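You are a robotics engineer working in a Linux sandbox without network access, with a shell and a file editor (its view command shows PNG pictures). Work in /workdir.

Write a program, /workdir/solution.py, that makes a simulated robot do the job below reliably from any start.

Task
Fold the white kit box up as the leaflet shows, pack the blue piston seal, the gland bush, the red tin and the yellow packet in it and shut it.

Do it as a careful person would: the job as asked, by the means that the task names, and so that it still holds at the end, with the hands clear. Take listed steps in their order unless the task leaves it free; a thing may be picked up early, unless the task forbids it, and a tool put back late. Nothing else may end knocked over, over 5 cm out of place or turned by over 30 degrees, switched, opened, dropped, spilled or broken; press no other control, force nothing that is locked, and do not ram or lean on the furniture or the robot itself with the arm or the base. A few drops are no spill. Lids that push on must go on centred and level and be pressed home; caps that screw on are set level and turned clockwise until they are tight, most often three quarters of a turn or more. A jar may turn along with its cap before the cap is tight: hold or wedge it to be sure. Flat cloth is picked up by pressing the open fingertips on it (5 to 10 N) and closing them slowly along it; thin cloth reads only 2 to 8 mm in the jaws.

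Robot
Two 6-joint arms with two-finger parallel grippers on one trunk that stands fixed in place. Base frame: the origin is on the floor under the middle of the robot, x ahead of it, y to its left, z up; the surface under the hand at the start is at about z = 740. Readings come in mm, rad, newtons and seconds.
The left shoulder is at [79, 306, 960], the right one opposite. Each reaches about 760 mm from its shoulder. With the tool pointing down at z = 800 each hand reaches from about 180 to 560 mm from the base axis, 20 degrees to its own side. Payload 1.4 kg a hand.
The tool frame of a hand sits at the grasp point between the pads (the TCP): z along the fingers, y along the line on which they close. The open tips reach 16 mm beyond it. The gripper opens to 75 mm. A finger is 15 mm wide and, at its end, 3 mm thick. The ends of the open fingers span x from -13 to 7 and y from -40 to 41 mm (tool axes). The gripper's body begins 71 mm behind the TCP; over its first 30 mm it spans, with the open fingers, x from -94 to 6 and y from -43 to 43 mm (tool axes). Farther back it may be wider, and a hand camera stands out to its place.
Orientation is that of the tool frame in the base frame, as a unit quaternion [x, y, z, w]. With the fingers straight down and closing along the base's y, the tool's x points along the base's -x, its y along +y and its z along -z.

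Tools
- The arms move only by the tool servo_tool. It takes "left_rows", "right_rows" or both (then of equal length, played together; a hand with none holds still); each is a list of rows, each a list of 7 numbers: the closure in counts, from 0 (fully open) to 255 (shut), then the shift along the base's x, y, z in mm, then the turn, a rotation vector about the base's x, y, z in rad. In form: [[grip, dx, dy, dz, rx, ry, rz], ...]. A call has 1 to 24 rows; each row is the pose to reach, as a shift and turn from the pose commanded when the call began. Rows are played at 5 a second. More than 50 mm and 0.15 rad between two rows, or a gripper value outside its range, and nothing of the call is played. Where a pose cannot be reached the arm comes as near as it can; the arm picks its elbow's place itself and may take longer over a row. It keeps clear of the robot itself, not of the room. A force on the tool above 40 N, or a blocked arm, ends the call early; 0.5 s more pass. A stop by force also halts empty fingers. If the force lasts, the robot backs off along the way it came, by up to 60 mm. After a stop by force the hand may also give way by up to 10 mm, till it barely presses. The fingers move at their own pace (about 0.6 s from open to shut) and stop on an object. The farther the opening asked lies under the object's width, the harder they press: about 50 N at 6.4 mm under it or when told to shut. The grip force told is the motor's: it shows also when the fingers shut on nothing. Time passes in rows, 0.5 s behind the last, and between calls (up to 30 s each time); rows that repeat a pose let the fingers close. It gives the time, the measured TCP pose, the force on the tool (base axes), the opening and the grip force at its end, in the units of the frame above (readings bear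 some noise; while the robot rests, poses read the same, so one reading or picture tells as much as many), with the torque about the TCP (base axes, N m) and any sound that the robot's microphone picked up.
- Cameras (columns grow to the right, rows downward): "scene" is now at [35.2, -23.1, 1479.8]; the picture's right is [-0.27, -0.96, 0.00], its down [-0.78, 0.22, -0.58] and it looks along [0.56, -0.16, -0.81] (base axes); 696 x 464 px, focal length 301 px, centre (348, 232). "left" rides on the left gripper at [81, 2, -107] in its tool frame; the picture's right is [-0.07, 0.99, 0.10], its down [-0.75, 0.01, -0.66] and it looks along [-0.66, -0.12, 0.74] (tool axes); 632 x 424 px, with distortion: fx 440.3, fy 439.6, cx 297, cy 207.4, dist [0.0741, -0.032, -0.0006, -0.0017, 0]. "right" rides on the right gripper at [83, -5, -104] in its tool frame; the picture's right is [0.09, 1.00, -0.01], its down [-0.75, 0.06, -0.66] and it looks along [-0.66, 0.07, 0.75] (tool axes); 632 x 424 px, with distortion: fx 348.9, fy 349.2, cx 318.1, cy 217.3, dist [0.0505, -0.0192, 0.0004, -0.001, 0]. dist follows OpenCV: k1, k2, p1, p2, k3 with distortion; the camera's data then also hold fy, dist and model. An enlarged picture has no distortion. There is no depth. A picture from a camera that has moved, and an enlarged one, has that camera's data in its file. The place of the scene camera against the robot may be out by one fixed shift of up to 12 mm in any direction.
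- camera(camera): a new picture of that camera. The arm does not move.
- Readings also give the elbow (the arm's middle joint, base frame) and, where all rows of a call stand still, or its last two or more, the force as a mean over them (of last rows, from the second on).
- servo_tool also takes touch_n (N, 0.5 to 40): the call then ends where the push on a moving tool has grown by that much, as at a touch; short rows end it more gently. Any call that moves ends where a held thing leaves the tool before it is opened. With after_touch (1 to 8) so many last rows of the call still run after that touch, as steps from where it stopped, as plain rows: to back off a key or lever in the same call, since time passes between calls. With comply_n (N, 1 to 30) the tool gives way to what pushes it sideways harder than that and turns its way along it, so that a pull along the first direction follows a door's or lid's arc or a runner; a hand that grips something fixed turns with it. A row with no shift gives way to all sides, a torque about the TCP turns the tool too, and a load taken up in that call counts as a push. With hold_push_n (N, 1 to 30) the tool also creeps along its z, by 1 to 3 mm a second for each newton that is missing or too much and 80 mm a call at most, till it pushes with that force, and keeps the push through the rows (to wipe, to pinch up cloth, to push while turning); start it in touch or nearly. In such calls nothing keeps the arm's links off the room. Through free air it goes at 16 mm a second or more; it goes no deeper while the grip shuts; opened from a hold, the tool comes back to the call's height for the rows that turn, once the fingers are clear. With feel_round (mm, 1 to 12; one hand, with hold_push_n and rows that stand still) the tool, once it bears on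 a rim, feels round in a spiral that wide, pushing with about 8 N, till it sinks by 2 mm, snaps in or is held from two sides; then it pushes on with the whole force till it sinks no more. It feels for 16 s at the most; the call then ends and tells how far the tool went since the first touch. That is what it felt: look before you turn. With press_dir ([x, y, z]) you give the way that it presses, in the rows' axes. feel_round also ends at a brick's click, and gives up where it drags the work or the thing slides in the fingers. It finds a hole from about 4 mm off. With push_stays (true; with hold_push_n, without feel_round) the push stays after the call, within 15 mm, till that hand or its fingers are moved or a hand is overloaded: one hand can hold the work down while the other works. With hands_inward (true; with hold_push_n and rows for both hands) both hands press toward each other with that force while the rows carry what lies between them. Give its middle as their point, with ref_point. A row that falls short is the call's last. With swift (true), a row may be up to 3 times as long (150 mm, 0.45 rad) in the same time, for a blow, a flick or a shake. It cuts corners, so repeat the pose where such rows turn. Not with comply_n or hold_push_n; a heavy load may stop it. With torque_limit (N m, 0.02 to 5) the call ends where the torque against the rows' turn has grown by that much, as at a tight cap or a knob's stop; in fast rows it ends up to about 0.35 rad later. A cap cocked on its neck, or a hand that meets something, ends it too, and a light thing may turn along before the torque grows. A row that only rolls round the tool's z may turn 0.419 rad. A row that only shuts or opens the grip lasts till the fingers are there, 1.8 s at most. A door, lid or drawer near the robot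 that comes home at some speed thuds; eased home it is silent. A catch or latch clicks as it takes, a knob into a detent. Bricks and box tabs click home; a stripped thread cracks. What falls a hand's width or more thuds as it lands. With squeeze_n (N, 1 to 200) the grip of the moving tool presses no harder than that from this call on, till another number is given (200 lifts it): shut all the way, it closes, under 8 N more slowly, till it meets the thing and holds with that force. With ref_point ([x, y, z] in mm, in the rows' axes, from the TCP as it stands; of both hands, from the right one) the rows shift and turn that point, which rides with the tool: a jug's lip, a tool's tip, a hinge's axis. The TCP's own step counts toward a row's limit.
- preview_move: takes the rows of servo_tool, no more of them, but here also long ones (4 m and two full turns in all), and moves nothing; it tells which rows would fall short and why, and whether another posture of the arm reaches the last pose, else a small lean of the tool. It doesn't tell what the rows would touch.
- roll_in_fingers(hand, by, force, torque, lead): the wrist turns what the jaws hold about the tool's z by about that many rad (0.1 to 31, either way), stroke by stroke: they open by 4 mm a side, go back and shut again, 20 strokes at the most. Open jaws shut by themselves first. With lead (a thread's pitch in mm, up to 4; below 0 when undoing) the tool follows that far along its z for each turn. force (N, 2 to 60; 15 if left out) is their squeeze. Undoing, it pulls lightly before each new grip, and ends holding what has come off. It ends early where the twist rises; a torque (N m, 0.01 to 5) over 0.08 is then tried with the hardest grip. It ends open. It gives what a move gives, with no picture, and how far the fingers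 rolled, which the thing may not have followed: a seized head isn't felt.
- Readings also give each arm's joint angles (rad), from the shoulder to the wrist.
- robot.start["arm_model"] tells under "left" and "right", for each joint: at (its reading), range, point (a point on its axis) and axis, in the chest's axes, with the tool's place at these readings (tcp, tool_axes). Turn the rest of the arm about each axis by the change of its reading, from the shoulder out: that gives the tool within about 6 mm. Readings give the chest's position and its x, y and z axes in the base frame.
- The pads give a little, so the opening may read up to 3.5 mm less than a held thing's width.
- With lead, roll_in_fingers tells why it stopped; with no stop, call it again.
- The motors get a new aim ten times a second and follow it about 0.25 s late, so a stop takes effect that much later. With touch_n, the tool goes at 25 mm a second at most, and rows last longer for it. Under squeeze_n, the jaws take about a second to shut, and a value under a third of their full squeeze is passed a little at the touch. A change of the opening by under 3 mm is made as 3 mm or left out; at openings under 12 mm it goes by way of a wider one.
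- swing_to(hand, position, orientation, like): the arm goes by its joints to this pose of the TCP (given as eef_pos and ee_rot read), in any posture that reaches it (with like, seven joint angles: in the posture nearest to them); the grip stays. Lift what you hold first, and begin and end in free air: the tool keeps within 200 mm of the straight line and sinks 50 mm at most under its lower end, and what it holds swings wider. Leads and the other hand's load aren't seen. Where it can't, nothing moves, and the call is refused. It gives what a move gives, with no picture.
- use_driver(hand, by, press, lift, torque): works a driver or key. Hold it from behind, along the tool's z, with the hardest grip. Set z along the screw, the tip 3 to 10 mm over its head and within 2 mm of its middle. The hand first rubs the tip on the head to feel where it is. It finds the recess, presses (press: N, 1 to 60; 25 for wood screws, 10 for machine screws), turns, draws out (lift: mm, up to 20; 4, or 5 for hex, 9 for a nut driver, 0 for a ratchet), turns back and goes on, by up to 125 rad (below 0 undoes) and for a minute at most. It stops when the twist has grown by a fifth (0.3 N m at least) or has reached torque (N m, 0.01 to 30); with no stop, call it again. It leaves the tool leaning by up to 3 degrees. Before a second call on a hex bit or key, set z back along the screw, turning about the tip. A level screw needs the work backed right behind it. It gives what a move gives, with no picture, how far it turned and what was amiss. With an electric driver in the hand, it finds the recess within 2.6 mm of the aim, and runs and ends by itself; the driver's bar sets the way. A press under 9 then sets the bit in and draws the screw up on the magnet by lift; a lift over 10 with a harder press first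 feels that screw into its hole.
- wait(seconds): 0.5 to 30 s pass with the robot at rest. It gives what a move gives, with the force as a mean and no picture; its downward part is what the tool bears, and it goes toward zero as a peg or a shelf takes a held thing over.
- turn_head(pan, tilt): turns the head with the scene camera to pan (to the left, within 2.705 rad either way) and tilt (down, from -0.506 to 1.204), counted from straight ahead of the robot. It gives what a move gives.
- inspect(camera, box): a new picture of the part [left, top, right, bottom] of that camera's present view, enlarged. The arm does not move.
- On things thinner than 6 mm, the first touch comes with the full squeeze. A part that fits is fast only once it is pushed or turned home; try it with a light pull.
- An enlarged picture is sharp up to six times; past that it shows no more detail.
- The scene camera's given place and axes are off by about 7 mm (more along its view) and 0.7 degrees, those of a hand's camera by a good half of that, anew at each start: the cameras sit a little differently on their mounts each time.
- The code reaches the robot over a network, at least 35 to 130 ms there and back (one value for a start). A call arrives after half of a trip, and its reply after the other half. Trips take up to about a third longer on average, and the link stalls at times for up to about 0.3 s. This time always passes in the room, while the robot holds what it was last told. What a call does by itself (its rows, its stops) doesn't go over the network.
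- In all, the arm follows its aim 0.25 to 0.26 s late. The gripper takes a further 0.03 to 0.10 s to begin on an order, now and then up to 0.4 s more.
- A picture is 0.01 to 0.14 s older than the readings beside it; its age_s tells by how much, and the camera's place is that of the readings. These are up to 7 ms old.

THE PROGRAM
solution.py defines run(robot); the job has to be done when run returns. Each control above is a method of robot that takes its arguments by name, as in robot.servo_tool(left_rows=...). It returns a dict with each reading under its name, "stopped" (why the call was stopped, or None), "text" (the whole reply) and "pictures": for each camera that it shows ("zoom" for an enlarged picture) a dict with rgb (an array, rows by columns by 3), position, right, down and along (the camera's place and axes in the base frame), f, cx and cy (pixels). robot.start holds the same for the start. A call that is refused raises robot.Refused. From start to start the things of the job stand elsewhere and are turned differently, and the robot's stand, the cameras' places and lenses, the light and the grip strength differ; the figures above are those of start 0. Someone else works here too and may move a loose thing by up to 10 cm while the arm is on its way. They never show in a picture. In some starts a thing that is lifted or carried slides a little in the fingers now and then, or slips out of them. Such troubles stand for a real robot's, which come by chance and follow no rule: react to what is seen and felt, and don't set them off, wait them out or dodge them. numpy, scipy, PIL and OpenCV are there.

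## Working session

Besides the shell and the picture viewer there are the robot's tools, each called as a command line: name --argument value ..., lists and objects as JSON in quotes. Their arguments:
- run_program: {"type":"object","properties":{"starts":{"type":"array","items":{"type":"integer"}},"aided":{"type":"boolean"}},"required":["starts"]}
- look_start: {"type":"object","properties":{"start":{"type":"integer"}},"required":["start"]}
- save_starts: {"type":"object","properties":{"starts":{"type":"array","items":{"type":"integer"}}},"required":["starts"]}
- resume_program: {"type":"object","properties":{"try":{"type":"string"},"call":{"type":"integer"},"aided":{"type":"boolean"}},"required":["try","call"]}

Start 0 reads:
t: 0.0
left_eef_pos: [304.6, 392.5, 987.6]
left_ee_rot: [-0.003, 1.0, 0.002, -0.001]
left_wrist_force: [0.4, 0.4, 1.1]
left_moment: [0.01, 0.01, 0.0]
left_finger_gap: 74.9
left_gripper_force: 0.1
left_joint angles: [-0.309, 0.117, 0.0, 1.672, 1.353, 1.574, -0.304]
left_elbow: [108.2, 315.1, 1221.9]
right_eef_pos: [307.7, -246.0, 985.6]
right_ee_rot: [0.0, 1.0, 0.003, 0.002]
right_wrist_force: [0.1, -0.4, 0.7]
right_moment: [0.04, 0.04, -0.01]
right_finger_gap: 74.9
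right_gripper_force: 0.0
right_joint angles: [0.18, 0.089, 0.0, 1.71, 1.339, 1.566, 0.18]
right_elbow: [102.9, -292.1, 1222.9]
chest position: [-0.0, -0.1, 960.1]
chest axes: [[1.0, 0.0, 0.0], [0.0, 1.0, 0.0], [0.0, 0.0, 1.0]]
head pan, tilt: [-0.278, 0.951]
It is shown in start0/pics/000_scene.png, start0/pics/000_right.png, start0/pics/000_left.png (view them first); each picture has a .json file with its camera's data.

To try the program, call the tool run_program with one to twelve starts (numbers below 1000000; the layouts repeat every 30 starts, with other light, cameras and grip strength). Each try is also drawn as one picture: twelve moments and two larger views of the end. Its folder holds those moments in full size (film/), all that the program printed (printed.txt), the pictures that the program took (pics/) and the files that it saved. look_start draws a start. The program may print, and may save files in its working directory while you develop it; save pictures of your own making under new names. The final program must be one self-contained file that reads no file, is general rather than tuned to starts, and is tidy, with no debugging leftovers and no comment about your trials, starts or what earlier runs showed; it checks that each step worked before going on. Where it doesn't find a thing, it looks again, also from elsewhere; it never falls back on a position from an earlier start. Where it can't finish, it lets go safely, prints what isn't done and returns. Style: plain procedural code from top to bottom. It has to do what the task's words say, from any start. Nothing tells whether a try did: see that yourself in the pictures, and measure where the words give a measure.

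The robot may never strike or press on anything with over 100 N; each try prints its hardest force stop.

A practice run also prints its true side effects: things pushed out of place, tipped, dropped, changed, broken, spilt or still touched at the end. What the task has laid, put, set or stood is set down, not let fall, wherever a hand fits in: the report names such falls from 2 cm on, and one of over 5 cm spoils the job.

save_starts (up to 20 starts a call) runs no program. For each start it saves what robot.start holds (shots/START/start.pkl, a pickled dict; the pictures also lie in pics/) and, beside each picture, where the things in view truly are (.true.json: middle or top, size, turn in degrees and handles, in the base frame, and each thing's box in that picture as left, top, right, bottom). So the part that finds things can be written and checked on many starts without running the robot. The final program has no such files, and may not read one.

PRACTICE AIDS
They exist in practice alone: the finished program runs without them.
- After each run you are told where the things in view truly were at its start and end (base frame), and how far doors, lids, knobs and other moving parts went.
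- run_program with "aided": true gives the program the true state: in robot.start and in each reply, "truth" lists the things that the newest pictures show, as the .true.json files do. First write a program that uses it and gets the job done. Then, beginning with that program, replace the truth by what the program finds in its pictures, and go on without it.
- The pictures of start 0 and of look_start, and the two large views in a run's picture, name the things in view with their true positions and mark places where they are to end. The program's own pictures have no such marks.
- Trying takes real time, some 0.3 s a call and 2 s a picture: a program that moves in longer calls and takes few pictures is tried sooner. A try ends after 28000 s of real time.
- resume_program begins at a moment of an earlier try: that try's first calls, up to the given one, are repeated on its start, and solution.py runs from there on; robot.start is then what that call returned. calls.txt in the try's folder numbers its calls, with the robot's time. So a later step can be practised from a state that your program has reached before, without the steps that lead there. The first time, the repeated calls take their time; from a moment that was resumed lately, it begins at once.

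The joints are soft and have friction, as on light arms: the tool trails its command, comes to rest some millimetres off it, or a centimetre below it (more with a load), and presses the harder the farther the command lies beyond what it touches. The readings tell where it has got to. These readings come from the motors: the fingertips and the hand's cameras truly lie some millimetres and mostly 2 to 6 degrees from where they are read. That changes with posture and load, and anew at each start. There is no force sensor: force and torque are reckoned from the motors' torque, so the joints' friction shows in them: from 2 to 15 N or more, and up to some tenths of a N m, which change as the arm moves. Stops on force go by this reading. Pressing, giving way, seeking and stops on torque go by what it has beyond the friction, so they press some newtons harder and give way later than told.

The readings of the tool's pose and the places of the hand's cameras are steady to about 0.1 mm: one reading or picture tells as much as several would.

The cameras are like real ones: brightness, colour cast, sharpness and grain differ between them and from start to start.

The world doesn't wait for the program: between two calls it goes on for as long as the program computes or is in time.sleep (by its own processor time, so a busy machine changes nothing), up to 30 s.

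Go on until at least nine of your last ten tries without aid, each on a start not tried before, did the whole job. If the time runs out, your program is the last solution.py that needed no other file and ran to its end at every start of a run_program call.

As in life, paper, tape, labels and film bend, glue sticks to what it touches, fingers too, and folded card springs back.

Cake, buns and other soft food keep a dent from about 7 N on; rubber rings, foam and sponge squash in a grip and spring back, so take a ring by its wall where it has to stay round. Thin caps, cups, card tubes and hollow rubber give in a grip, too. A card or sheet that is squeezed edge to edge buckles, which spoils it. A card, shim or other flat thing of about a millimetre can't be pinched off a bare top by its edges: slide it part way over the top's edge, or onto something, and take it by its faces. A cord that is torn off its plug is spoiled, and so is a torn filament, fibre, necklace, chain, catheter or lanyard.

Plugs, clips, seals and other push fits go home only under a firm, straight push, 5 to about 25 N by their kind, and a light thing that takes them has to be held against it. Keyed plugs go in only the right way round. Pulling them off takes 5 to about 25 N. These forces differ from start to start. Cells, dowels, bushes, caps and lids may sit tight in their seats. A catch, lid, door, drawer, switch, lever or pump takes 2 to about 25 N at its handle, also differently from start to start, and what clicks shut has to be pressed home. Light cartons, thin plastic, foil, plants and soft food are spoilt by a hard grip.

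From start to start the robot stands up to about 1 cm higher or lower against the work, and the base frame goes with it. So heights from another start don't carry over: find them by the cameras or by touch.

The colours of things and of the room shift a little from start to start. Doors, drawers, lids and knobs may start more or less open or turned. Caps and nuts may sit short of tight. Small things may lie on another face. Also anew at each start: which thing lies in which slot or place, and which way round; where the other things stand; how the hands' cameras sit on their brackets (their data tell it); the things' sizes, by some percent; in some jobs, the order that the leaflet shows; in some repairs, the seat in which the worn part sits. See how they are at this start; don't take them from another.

```bash
cd /workdir; ls -laR . | head -50; cat start0/pics/*.json; nproc; free -g; python3 -c "import cv2, scipy, numpy; print(cv2.__version__, scipy.__version__, numpy.__version__)"
```

```text
.:
total 16
drwxr-xr-x  4 agent agent 4096 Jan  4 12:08 .
drwxr-xr-x 22 root  root  4096 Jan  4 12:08 ..
drwxr-xr-x  2 agent agent 4096 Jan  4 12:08 pics
drwxr-xr-x  3 agent agent 4096 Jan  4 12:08 start0

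./pics:
total 8
drwxr-xr-x 2 agent agent 4096 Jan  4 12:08 .
drwxr-xr-x 4 agent agent 4096 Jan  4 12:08 ..

./start0:
total 12
drwxr-xr-x 3 agent agent 4096 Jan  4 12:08 .
drwxr-xr-x 4 agent agent 4096 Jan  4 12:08 ..
drwxr-xr-x 2 agent agent 4096 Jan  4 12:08 pics

./start0/pics:
total 1256
drwxr-xr-x 2 agent agent   4096 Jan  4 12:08 .
drwxr-xr-x 3 agent agent   4096 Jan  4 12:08 ..
-rw-r--r-- 1 agent agent    276 Jan  1  1970 000_left.json
-rw-r--r-- 1 agent agent 358381 Jan  1  1970 000_left.png
-rw-r--r-- 1 agent agent    273 Jan  1  1970 000_right.json
-rw-r--r-- 1 agent agent 321474 Jan  1  1970 000_right.png
-rw-r--r-- 1 agent agent    195 Jan  1  1970 000_scene.json
-rw-r--r-- 1 agent agent 579221 Jan  1  1970 000_scene.png
{"position": [224.6, 393.1, 1094.5], "right": [0.0623, 0.9937, -0.0935], "down": [0.7479, 0.0156, 0.6636], "along": [0.6609, -0.1113, -0.7422], "f": 440.3, "cx": 297.0, "cy": 207.4, "fy": 439.6, "dist": [0.0741, -0.032, -0.0006, -0.0017, 0], "model": "radial", "age_s": 0.025}{"position": [224.3, -250.5, 1090.1], "right": [-0.0894, 0.9958, 0.0197], "down": [0.745, 0.0538, 0.665], "along": [0.6611, 0.0741, -0.7466], "f": 348.9, "cx": 318.1, "cy": 217.3, "fy": 349.2, "dist": [0.0505, -0.0192, 0.0004, -0.001, 0], "model": "radial", "age_s": 0.018}{"position": [35.2, -23.1, 1479.8], "right": [-0.2738, -0.9618, 0.0], "down": [-0.7826, 0.2228, -0.5812], "along": [0.559, -0.1592, -0.8137], "f": 300.9, "cx": 348.0, "cy": 232.0, "age_s": 0.045}2
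               total        used        free      shared  buff/cache   available
Mem:               3           0           3           0           0           3
Swap:              0           0           0
4.12.0 1.16.1 2.3.5
```

View /workdir/start0/pics/000_scene.png

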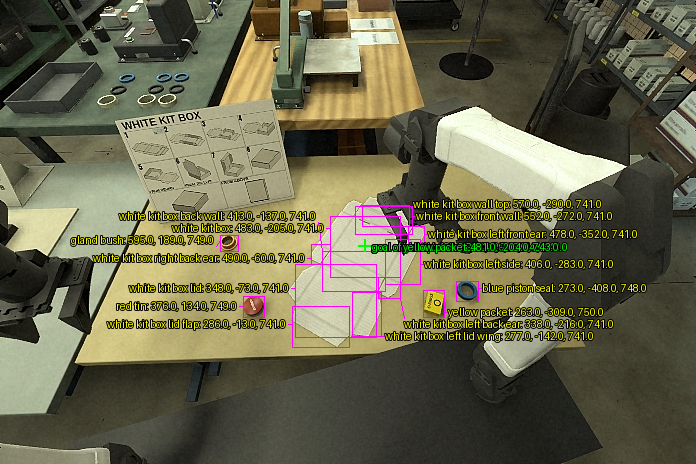

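View /workdir/start0/pics/000_right.png

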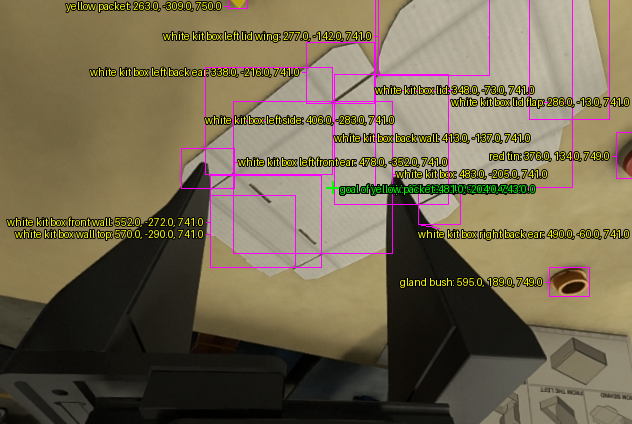

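View /workdir/start0/pics/000_left.png

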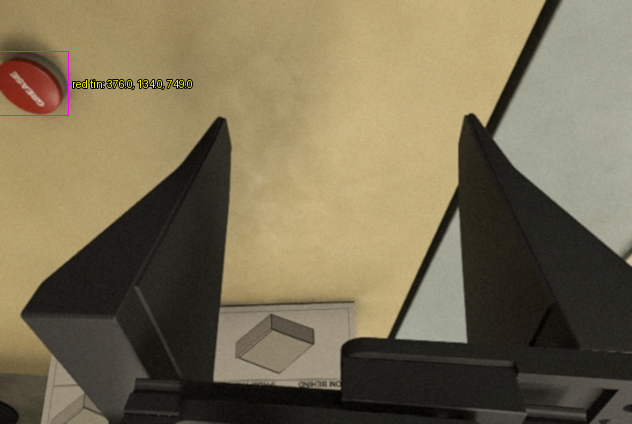

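save_starts --starts '[0,1,2,3,4,5,6,7,8,9,10,11,12,13,14,15,16,17,18,19]'

```text
shots/0: start.pkl, pics/000_scene.true.json, pics/000_right.true.json, pics/000_left.true.json
shots/1: start.pkl, pics/000_scene.true.json, pics/000_right.true.json, pics/000_left.true.json
shots/2: start.pkl, pics/000_scene.true.json, pics/000_right.true.json, pics/000_left.true.json
shots/3: start.pkl, pics/000_scene.true.json, pics/000_right.true.json, pics/000_left.true.json
shots/4: start.pkl, pics/000_scene.true.json, pics/000_right.true.json, pics/000_left.true.json
shots/5: start.pkl, pics/000_scene.true.json, pics/000_right.true.json, pics/000_left.true.json
shots/6: start.pkl, pics/000_scene.true.json, pics/000_right.true.json, pics/000_left.true.json
shots/7: start.pkl, pics/000_scene.true.json, pics/000_right.true.json, pics/000_left.true.json
shots/8: start.pkl, pics/000_scene.true.json, pics/000_right.true.json, pics/000_left.true.json
shots/9: start.pkl, pics/000_scene.true.json, pics/000_right.true.json, pics/000_left.true.json
shots/10: start.pkl, pics/000_scene.true.json, pics/000_right.true.json, pics/000_left.true.json
shots/11: start.pkl, pics/000_scene.true.json, pics/000_right.true.json, pics/000_left.true.json
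shots/12: start.pkl, pics/000_scene.true.json, pics/000_right.true.json, pics/000_left.true.json
shots/13: start.pkl, pics/000_scene.true.json, pics/000_right.true.json, pics/000_left.true.json
shots/14: start.pkl, pics/000_scene.true.json, pics/000_right.true.json, pics/000_left.true.json
shots/15: start.pkl, pics/000_scene.true.json, pics/000_right.true.json, pics/000_left.true.json
shots/16: start.pkl, pics/000_scene.true.json, pics/000_right.true.json, pics/000_left.true.json
shots/17: start.pkl, pics/000_scene.true.json, pics/000_right.true.json, pics/000_left.true.json
shots/18: start.pkl, pics/000_scene.true.json, pics/000_right.true.json, pics/000_left.true.json
shots/19: start.pkl, pics/000_scene.true.json, pics/000_right.true.json, pics/000_left.true.json
```

```bash
cd /workdir; ls -R shots | head -30; cat shots/0/pics/*scene*.true.json
```

```text
shots:
0
1
10
11
12
13
14
15
16
17
18
19
2
3
4
5
6
7
8
9

shots/0:
pics
start.pkl

shots/0/pics:
000_left.json
000_left.png
000_left.true.json
{"time_s": 0.0, "things": [{"name": "white kit box", "centre": [483.0, -205.0, 741.0], "size": [173.0, 148.0, 3.0], "yaw": 46.0, "tilt": 0, "foot_top_z": [740.0, 743.0], "box": [330, 216, 400, 277]}, {"name": "blue piston seal", "centre": [273.0, -408.0, 748.0], "size": [50.0, 50.0, 16.0], "yaw": 144.0, "tilt": 0, "foot_top_z": [740.0, 756.0], "box": [456, 281, 478, 301]}, {"name": "white kit box inside", "top": [481.0, -204.0, 743.0], "size": [146.0, 111.0], "yaw": 46.0}, {"name": "gland bush", "centre": [595.0, 189.0, 749.0], "size": [49.0, 49.0, 19.0], "yaw": 157.0, "tilt": 0, "foot_top_z": [740.0, 759.0], "box": [220, 235, 238, 251]}, {"name": "red tin", "centre": [376.0, 134.0, 749.0], "size": [49.0, 49.0, 19.0], "yaw": -165.0, "tilt": 0, "foot_top_z": [740.0, 759.0],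 "box": [243, 296, 264, 317]}, {"name": "yellow packet", "centre": [263.0, -309.0, 750.0], "size": [55.0, 40.0, 19.0], "yaw": -35.0, "tilt": 0, "foot_top_z": [740.0, 759.0], "box": [423, 290, 444, 317]}, {"name": "white kit box left back ear", "centre": [338.0, -216.0, 741.0], "handles": [[330.0, -196.0, 741.0]], "moves": "turns", "axis": [0.7, 0.72, 0.0], "pivot": [355.0, -234.0, 741.0], "now": 0.0, "shut_open": [90.0, 0.0], "box": [378, 277, 400, 298]}, {"name": "white kit box left side", "centre": [406.0, -283.0, 741.0], "moves": "turns", "axis": [-0.72, 0.7, 0.0], "pivot": [422.0, -267.0, 741.0], "now": 0.0, "shut_open": [90.0, 0.0], "box": [385, 239, 420, 284]}, {"name": "white kit box left lid wing", "centre": [277.0, -142.0, 741.0], "handles": [[261.0, -144.0, 741.0]], "moves": "turns", "axis": [-0.72, 0.7, 0.0], "pivot": [291.0, -132.0, 741.0], "now": 0.0, "shut_open": [90.0, 0.0], "box": [352, 292, 381, 336]}, {"name": "white kit box back wall", "centre": [413.0, -137.0, 741.0], "moves": "turns", "axis": [0.7, 0.72, 0.0], "pivot": [430.0, -153.0, 741.0], "now": -0.0, "shut_open": [90.0, 0.0], "box": [322, 251, 385, 291]}, {"name": "white kit box lid", "centre": [348.0, -73.0, 741.0], "moves": "turns", "axis": [0.7, 0.72, 0.0], "pivot": [397.0, -122.0, 741.0], "now": 0.0, "shut_open": [90.0, 0.0], "box": [295, 264, 376, 337]}, {"name": "white kit box left front ear", "centre": [478.0, -352.0, 741.0], "handles": [[500.0, -361.0, 741.0]], "moves": "turns", "axis": [-0.7, -0.72, 0.0], "pivot": [457.0, -333.0, 741.0], "now": -0.0, "shut_open": [90.0, 0.0], "box": [408, 226, 424, 244]}, {"name": "white kit box lid flap", "centre": [286.0, -13.0, 741.0], "handles": [[278.0, -5.0, 741.0]], "moves": "turns", "axis": [0.7, 0.72, 0.0], "pivot": [299.0, -25.0, 741.0], "now":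 0.0, "shut_open": [90.0, 0.0], "box": [292, 306, 349, 347]}, {"name": "white kit box front wall", "centre": [552.0, -272.0, 741.0], "moves": "turns", "axis": [-0.7, -0.72, 0.0], "pivot": [536.0, -257.0, 741.0], "now": -0.0, "shut_open": [90.0, 0.0], "box": [355, 206, 412, 234]}, {"name": "white kit box right back ear", "centre": [490.0, -60.0, 741.0], "handles": [[473.0, -49.0, 741.0]], "moves": "turns", "axis": [0.7, 0.72, 0.0], "pivot": [509.0, -77.0, 741.0], "now": 0.0, "shut_open": [90.0, 0.0], "box": [311, 244, 330, 264]}, {"name": "white kit box wall top", "centre": [570.0, -290.0, 741.0], "moves": "turns", "axis": [-0.7, -0.72, 0.0], "pivot": [568.0, -288.0, 741.0], "now": -0.0, "shut_open": [90.0, 0.0], "box": [362, 205, 409, 226]}]}
```

```bash
cd /workdir; python3 -c "
import json,pickle
d=json.load(open('shots/0/pics/000_scene.true.json'))
for t in d['things']: print(t)
d=json.load(open('shots/0/pics/000_right.true.json'))
for t in d['things']: print(t['name'])
s=pickle.load(open('shots/0/start.pkl','rb'))
for k,v in s.items():
    if k!='pictures': print(k,v)
print({k:(v if k!='rgb' else v.shape) for k,v in s['pictures']['left'].items()})
"
python3 -c "
from PIL import Image
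ims=[Image.open(f'/workdir/shots/{i}/pics/000_scene.png') for i in range(20)]
for k in range(0,20,6):
    W=Image.new('RGB',(696*2,464*3))
    for j,im in enumerate(ims[k:k+6]): W.paste(im,((j%2)*696,(j//2)*464))
    W.save(f'/tmp/m{k}.png')
"
```

```text
{'name': 'white kit box', 'centre': [483.0, -205.0, 741.0], 'size': [173.0, 148.0, 3.0], 'yaw': 46.0, 'tilt': 0, 'foot_top_z': [740.0, 743.0], 'box': [330, 216, 400, 277]}
{'name': 'blue piston seal', 'centre': [273.0, -408.0, 748.0], 'size': [50.0, 50.0, 16.0], 'yaw': 144.0, 'tilt': 0, 'foot_top_z': [740.0, 756.0], 'box': [456, 281, 478, 301]}
{'name': 'white kit box inside', 'top': [481.0, -204.0, 743.0], 'size': [146.0, 111.0], 'yaw': 46.0}
{'name': 'gland bush', 'centre': [595.0, 189.0, 749.0], 'size': [49.0, 49.0, 19.0], 'yaw': 157.0, 'tilt': 0, 'foot_top_z': [740.0, 759.0], 'box': [220, 235, 238, 251]}
{'name': 'red tin', 'centre': [376.0, 134.0, 749.0], 'size': [49.0, 49.0, 19.0], 'yaw': -165.0, 'tilt': 0, 'foot_top_z': [740.0, 759.0], 'box': [243, 296, 264, 317]}
{'name': 'yellow packet', 'centre': [263.0, -309.0, 750.0], 'size': [55.0, 40.0, 19.0], 'yaw': -35.0, 'tilt': 0, 'foot_top_z': [740.0, 759.0], 'box': [423, 290, 444, 317]}
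{'name': 'white kit box left back ear', 'centre': [338.0, -216.0, 741.0], 'handles': [[330.0, -196.0, 741.0]], 'moves': 'turns', 'axis': [0.7, 0.72, 0.0], 'pivot': [355.0, -234.0, 741.0], 'now': 0.0, 'shut_open': [90.0, 0.0], 'box': [378, 277, 400, 298]}
{'name': 'white kit box left side', 'centre': [406.0, -283.0, 741.0], 'moves': 'turns', 'axis': [-0.72, 0.7, 0.0], 'pivot': [422.0, -267.0, 741.0], 'now': 0.0, 'shut_open': [90.0, 0.0], 'box': [385, 239, 420, 284]}
{'name': 'white kit box left lid wing', 'centre': [277.0, -142.0, 741.0], 'handles': [[261.0, -144.0, 741.0]], 'moves': 'turns', 'axis': [-0.72, 0.7, 0.0], 'pivot': [291.0, -132.0, 741.0], 'now': 0.0, 'shut_open': [90.0, 0.0], 'box': [352, 292, 381, 336]}
{'name': 'white kit box back wall', 'centre': [413.0, -137.0, 741.0], 'moves': 'turns', 'axis': [0.7, 0.72, 0.0], 'pivot': [430.0, -153.0, 741.0], 'now': -0.0, 'shut_open': [90.0, 0.0], 'box': [322, 251, 385, 291]}
{'name': 'white kit box lid', 'centre': [348.0, -73.0, 741.0], 'moves': 'turns', 'axis': [0.7, 0.72, 0.0], 'pivot': [397.0, -122.0, 741.0], 'now': 0.0, 'shut_open': [90.0, 0.0], 'box': [295, 264, 376, 337]}
{'name': 'white kit box left front ear', 'centre': [478.0, -352.0, 741.0], 'handles': [[500.0, -361.0, 741.0]], 'moves': 'turns', 'axis': [-0.7, -0.72, 0.0], 'pivot': [457.0, -333.0, 741.0], 'now': -0.0, 'shut_open': [90.0, 0.0], 'box': [408, 226, 424, 244]}
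{'name': 'white kit box lid flap', 'centre': [286.0, -13.0, 741.0], 'handles': [[278.0, -5.0, 741.0]], 'moves': 'turns', 'axis': [0.7, 0.72, 0.0], 'pivot': [299.0, -25.0, 741.0], 'now': 0.0, 'shut_open': [90.0, 0.0], 'box': [292, 306, 349, 347]}
{'name': 'white kit box front wall', 'centre': [552.0, -272.0, 741.0], 'moves': 'turns', 'axis': [-0.7, -0.72, 0.0], 'pivot': [536.0, -257.0, 741.0], 'now': -0.0, 'shut_open': [90.0, 0.0], 'box': [355, 206, 412, 234]}
{'name': 'white kit box right back ear', 'centre': [490.0, -60.0, 741.0], 'handles': [[473.0, -49.0, 741.0]], 'moves': 'turns', 'axis': [0.7, 0.72, 0.0], 'pivot': [509.0, -77.0, 741.0], 'now': 0.0, 'shut_open': [90.0, 0.0], 'box': [311, 244, 330, 264]}
{'name': 'white kit box wall top', 'centre': [570.0, -290.0, 741.0], 'moves': 'turns', 'axis': [-0.7, -0.72, 0.0], 'pivot': [568.0, -288.0, 741.0], 'now': -0.0, 'shut_open': [90.0, 0.0], 'box': [362, 205, 409, 226]}
white kit box
blue piston seal
white kit box inside
gland bush
red tin
yellow packet
white kit box left back ear
white kit box left side
white kit box left lid wing
white kit box back wall
white kit box lid
white kit box left front ear
white kit box lid flap
white kit box front wall
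white kit box right back ear
white kit box wall top
stopped None
text t: 0.0
left_eef_pos: [304.6, 392.5, 987.6]
left_ee_rot: [-0.003, 1.0, 0.002, -0.001]
left_wrist_force: [0.4, 0.4, 1.1]
left_moment: [0.01, 0.01, 0.0]
left_finger_gap: 74.9
left_gripper_force: 0.1
left_joint angles: [-0.309, 0.117, 0.0, 1.672, 1.353, 1.574, -0.304]
left_elbow: [108.2, 315.1, 1221.9]
right_eef_pos: [307.7, -246.0, 985.6]
right_ee_rot: [0.0, 1.0, 0.003, 0.002]
right_wrist_force: [0.1, -0.4, 0.7]
right_moment: [0.04, 0.04, -0.01]
right_finger_gap: 74.9
right_gripper_force: 0.0
right_joint angles: [0.18, 0.089, 0.0, 1.71, 1.339, 1.566, 0.18]
right_elbow: [102.9, -292.1, 1222.9]
chest position: [-0.0, -0.1, 960.1]
chest axes: [[1.0, 0.0, 0.0], [0.0, 1.0, 0.0], [0.0, 0.0, 1.0]]
head pan, tilt: [-0.278, 0.951]
t 0.0
left_eef_pos [304.6, 392.5, 987.6]
left_ee_rot [-0.003, 1.0, 0.002, -0.001]
left_wrist_force [0.4, 0.4, 1.1]
left_moment [0.01, 0.01, 0.0]
left_finger_gap 74.9
left_gripper_force 0.1
left_joint angles [-0.309, 0.117, 0.0, 1.672, 1.353, 1.574, -0.304]
left_elbow [108.2, 315.1, 1221.9]
right_eef_pos [307.7, -246.0, 985.6]
right_ee_rot [0.0, 1.0, 0.003, 0.002]
right_wrist_force [0.1, -0.4, 0.7]
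right_moment [0.04, 0.04, -0.01]
right_finger_gap 74.9
right_gripper_force 0.0
right_joint angles [0.18, 0.089, 0.0, 1.71, 1.339, 1.566, 0.18]
right_elbow [102.9, -292.1, 1222.9]
chest position [-0.0, -0.1, 960.1]
chest axes [[1.0, 0.0, 0.0], [0.0, 1.0, 0.0], [0.0, 0.0, 1.0]]
head pan, tilt [-0.278, 0.951]
arm_model {'left': {'at': [-0.3084, 0.11711, 0.0, 1.67203, 1.35263, 1.57411, -0.30404], 'range': [[-2.58309, 3.01942], [-1.53589, 2.05949], [0.0, 0.0], [0.03491, 3.05433], [-1.53589, 1.53589], [0.03491, 3.10669], [-2.05949, 2.05949]], 'point': [[60.0, 300.0, -40.9], [79.1, 306.0, 0.0], [79.1, 306.0, 0.0], [108.4, 315.4, 262.2], [348.7, 392.0, 267.7], [386.3, 404.0, 193.7], [348.7, 392.1, 158.4]], 'axis': [[0.0, 0.0, -1.0], [-0.3036, 0.9528, 0.0], [0.0, 0.0, 0.0], [-0.3036, 0.9528, 0.0], [-0.3036, 0.9528, 0.0], [0.9528, 0.3036, -0.0001], [0.0011, -0.0032, 1.0]], 'slides': [False, False, False, False, False, False, False], 'tcp': [304.5, 392.3, 27.5], 'tool_axes': [[-1.0, -0.0044, 0.0011], [-0.0044, 1.0, 0.0032], [-0.0011, 0.0032, -1.0]]}, 'right': {'at': [0.18047, 0.08884, 0.0, 1.7099, 1.33849, 1.56539, 0.18029], 'range': [[-2.58309, 3.01942], [-1.53589, 2.05949], [0.0, 0.0], [0.03491, 3.05433], [-1.53589, 1.53589], [0.03491, 3.10669], [-2.05949, 2.05949]], 'point': [[60.0, -300.0, -40.9], [79.7, -296.4, 0.0], [79.7, -296.4, 0.0], [102.7, -292.2, 263.0], [350.8, -246.9, 266.1], [390.0, -239.8, 192.2], [351.3, -246.7, 156.8]], 'axis': [[0.0, 0.0, 1.0], [-0.1794, 0.9838, 0.0], [0.0, 0.0, 0.0], [-0.1794, 0.9838, 0.0], [-0.1794, 0.9838, 0.0], [-0.9838, -0.1794, -0.0043], [0.0033, 0.0061, -1.0]], 'slides': [False, False, False, False, False, False, False], 'tcp': [307.7, -245.9, 25.6], 'tool_axes': [[-1.0, -0.0002, -0.0033], [-0.0002, 1.0, 0.0061], [0.0033, 0.0061, -1.0]]}}
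{'position': array([ 224.6,  393.1, 1094.5]), 'right': array([ 0.0623,  0.9937, -0.0935]), 'down': array([0.7479, 0.0156, 0.6636]), 'along': array([ 0.6609, -0.1113, -0.7422]), 'f': 440.3, 'cx': 297.0, 'cy': 207.4, 'fy': 439.6, 'dist': array([ 0.0741, -0.032 , -0.0006, -0.0017,  0.    ]), 'model': 'radial', 'age_s': 0.025, 'rgb': (424, 632, 3)}
```

View /tmp/m0.png

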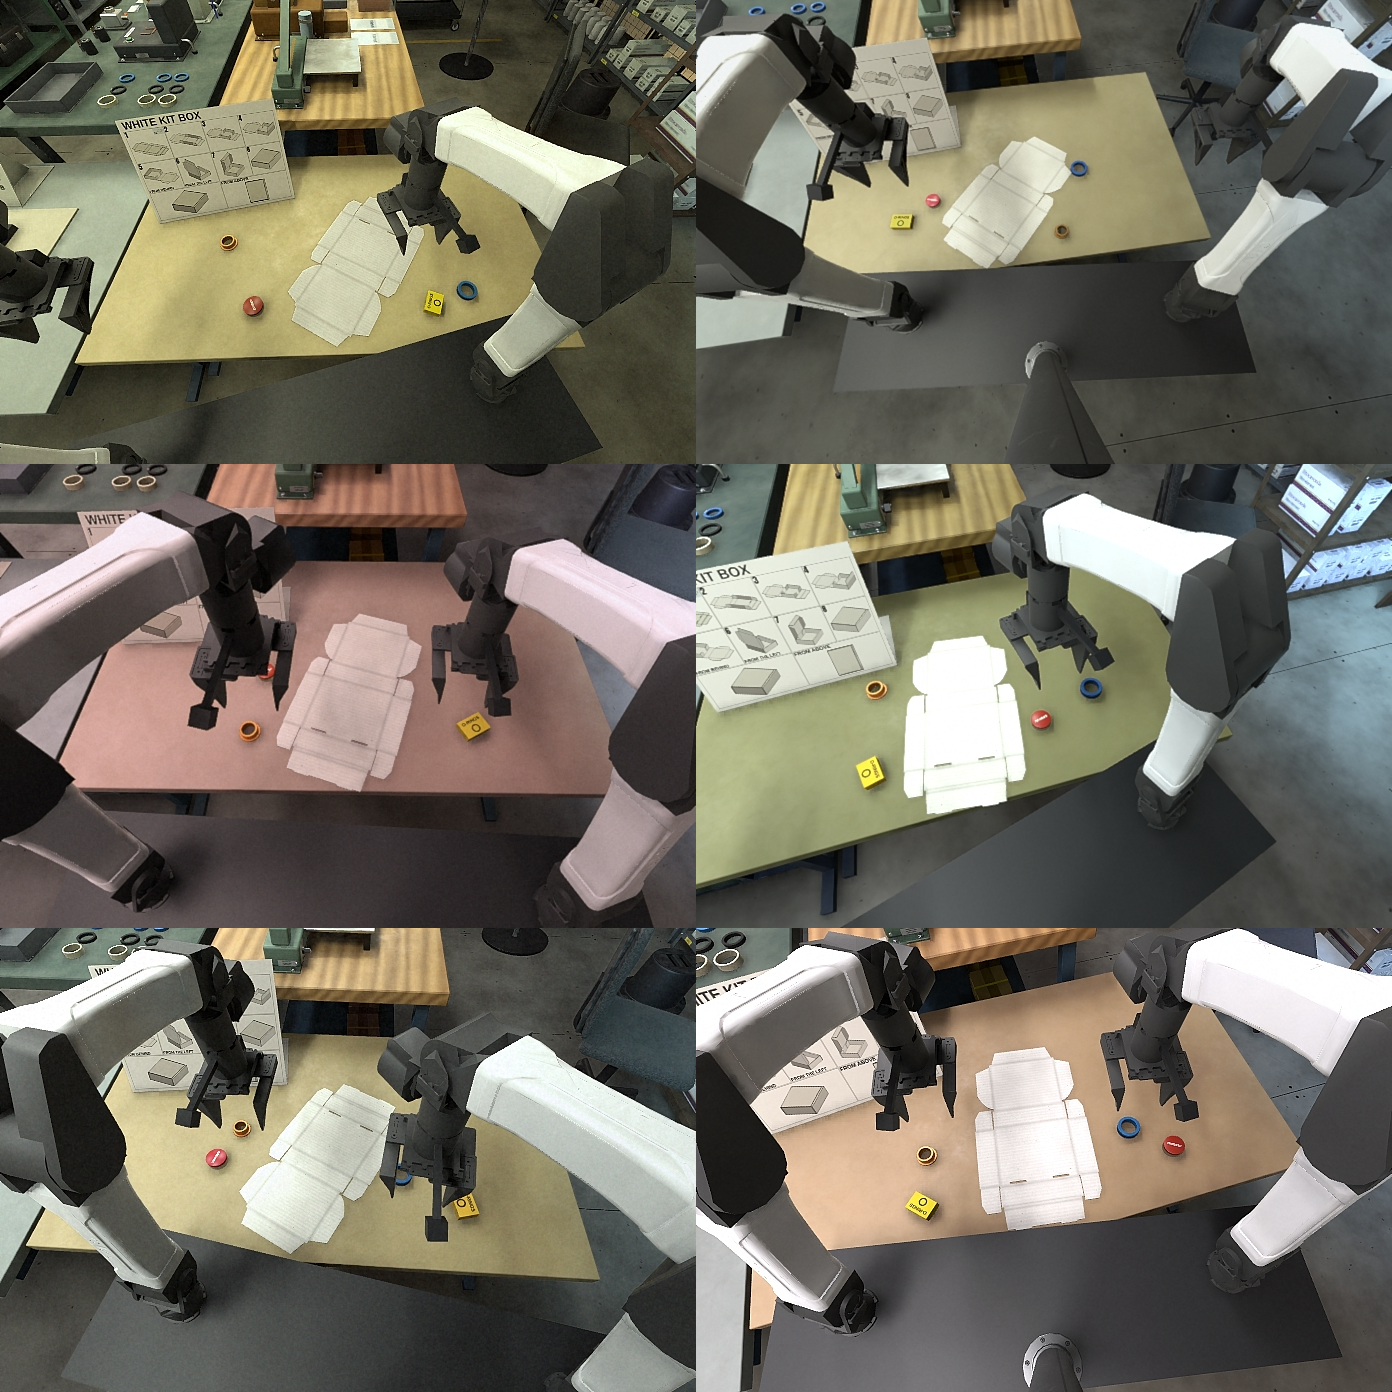

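save_starts --starts '[20,21,22,23,24,25,26,27,28,29,30,31,32,33,34,35,36,37,38,39]'

```text
shots/20: start.pkl, pics/000_scene.true.json, pics/000_right.true.json, pics/000_left.true.json
shots/21: start.pkl, pics/000_scene.true.json, pics/000_right.true.json, pics/000_left.true.json
shots/22: start.pkl, pics/000_scene.true.json, pics/000_right.true.json, pics/000_left.true.json
shots/23: start.pkl, pics/000_scene.true.json, pics/000_right.true.json, pics/000_left.true.json
shots/24: start.pkl, pics/000_scene.true.json, pics/000_right.true.json, pics/000_left.true.json
shots/25: start.pkl, pics/000_scene.true.json, pics/000_right.true.json, pics/000_left.true.json
shots/26: start.pkl, pics/000_scene.true.json, pics/000_right.true.json, pics/000_left.true.json
shots/27: start.pkl, pics/000_scene.true.json, pics/000_right.true.json, pics/000_left.true.json
shots/28: start.pkl, pics/000_scene.true.json, pics/000_right.true.json, pics/000_left.true.json
shots/29: start.pkl, pics/000_scene.true.json, pics/000_right.true.json, pics/000_left.true.json
shots/30: start.pkl, pics/000_scene.true.json, pics/000_right.true.json, pics/000_left.true.json
shots/31: start.pkl, pics/000_scene.true.json, pics/000_right.true.json, pics/000_left.true.json
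shots/32: start.pkl, pics/000_scene.true.json, pics/000_right.true.json, pics/000_left.true.json
shots/33: start.pkl, pics/000_scene.true.json, pics/000_right.true.json, pics/000_left.true.json
shots/34: start.pkl, pics/000_scene.true.json, pics/000_right.true.json, pics/000_left.true.json
shots/35: start.pkl, pics/000_scene.true.json, pics/000_right.true.json, pics/000_left.true.json
shots/36: start.pkl, pics/000_scene.true.json, pics/000_right.true.json, pics/000_left.true.json
shots/37: start.pkl, pics/000_scene.true.json, pics/000_right.true.json, pics/000_left.true.json
shots/38: start.pkl, pics/000_scene.true.json, pics/000_right.true.json, pics/000_left.true.json
shots/39: start.pkl, pics/000_scene.true.json, pics/000_right.true.json, pics/000_left.true.json
```

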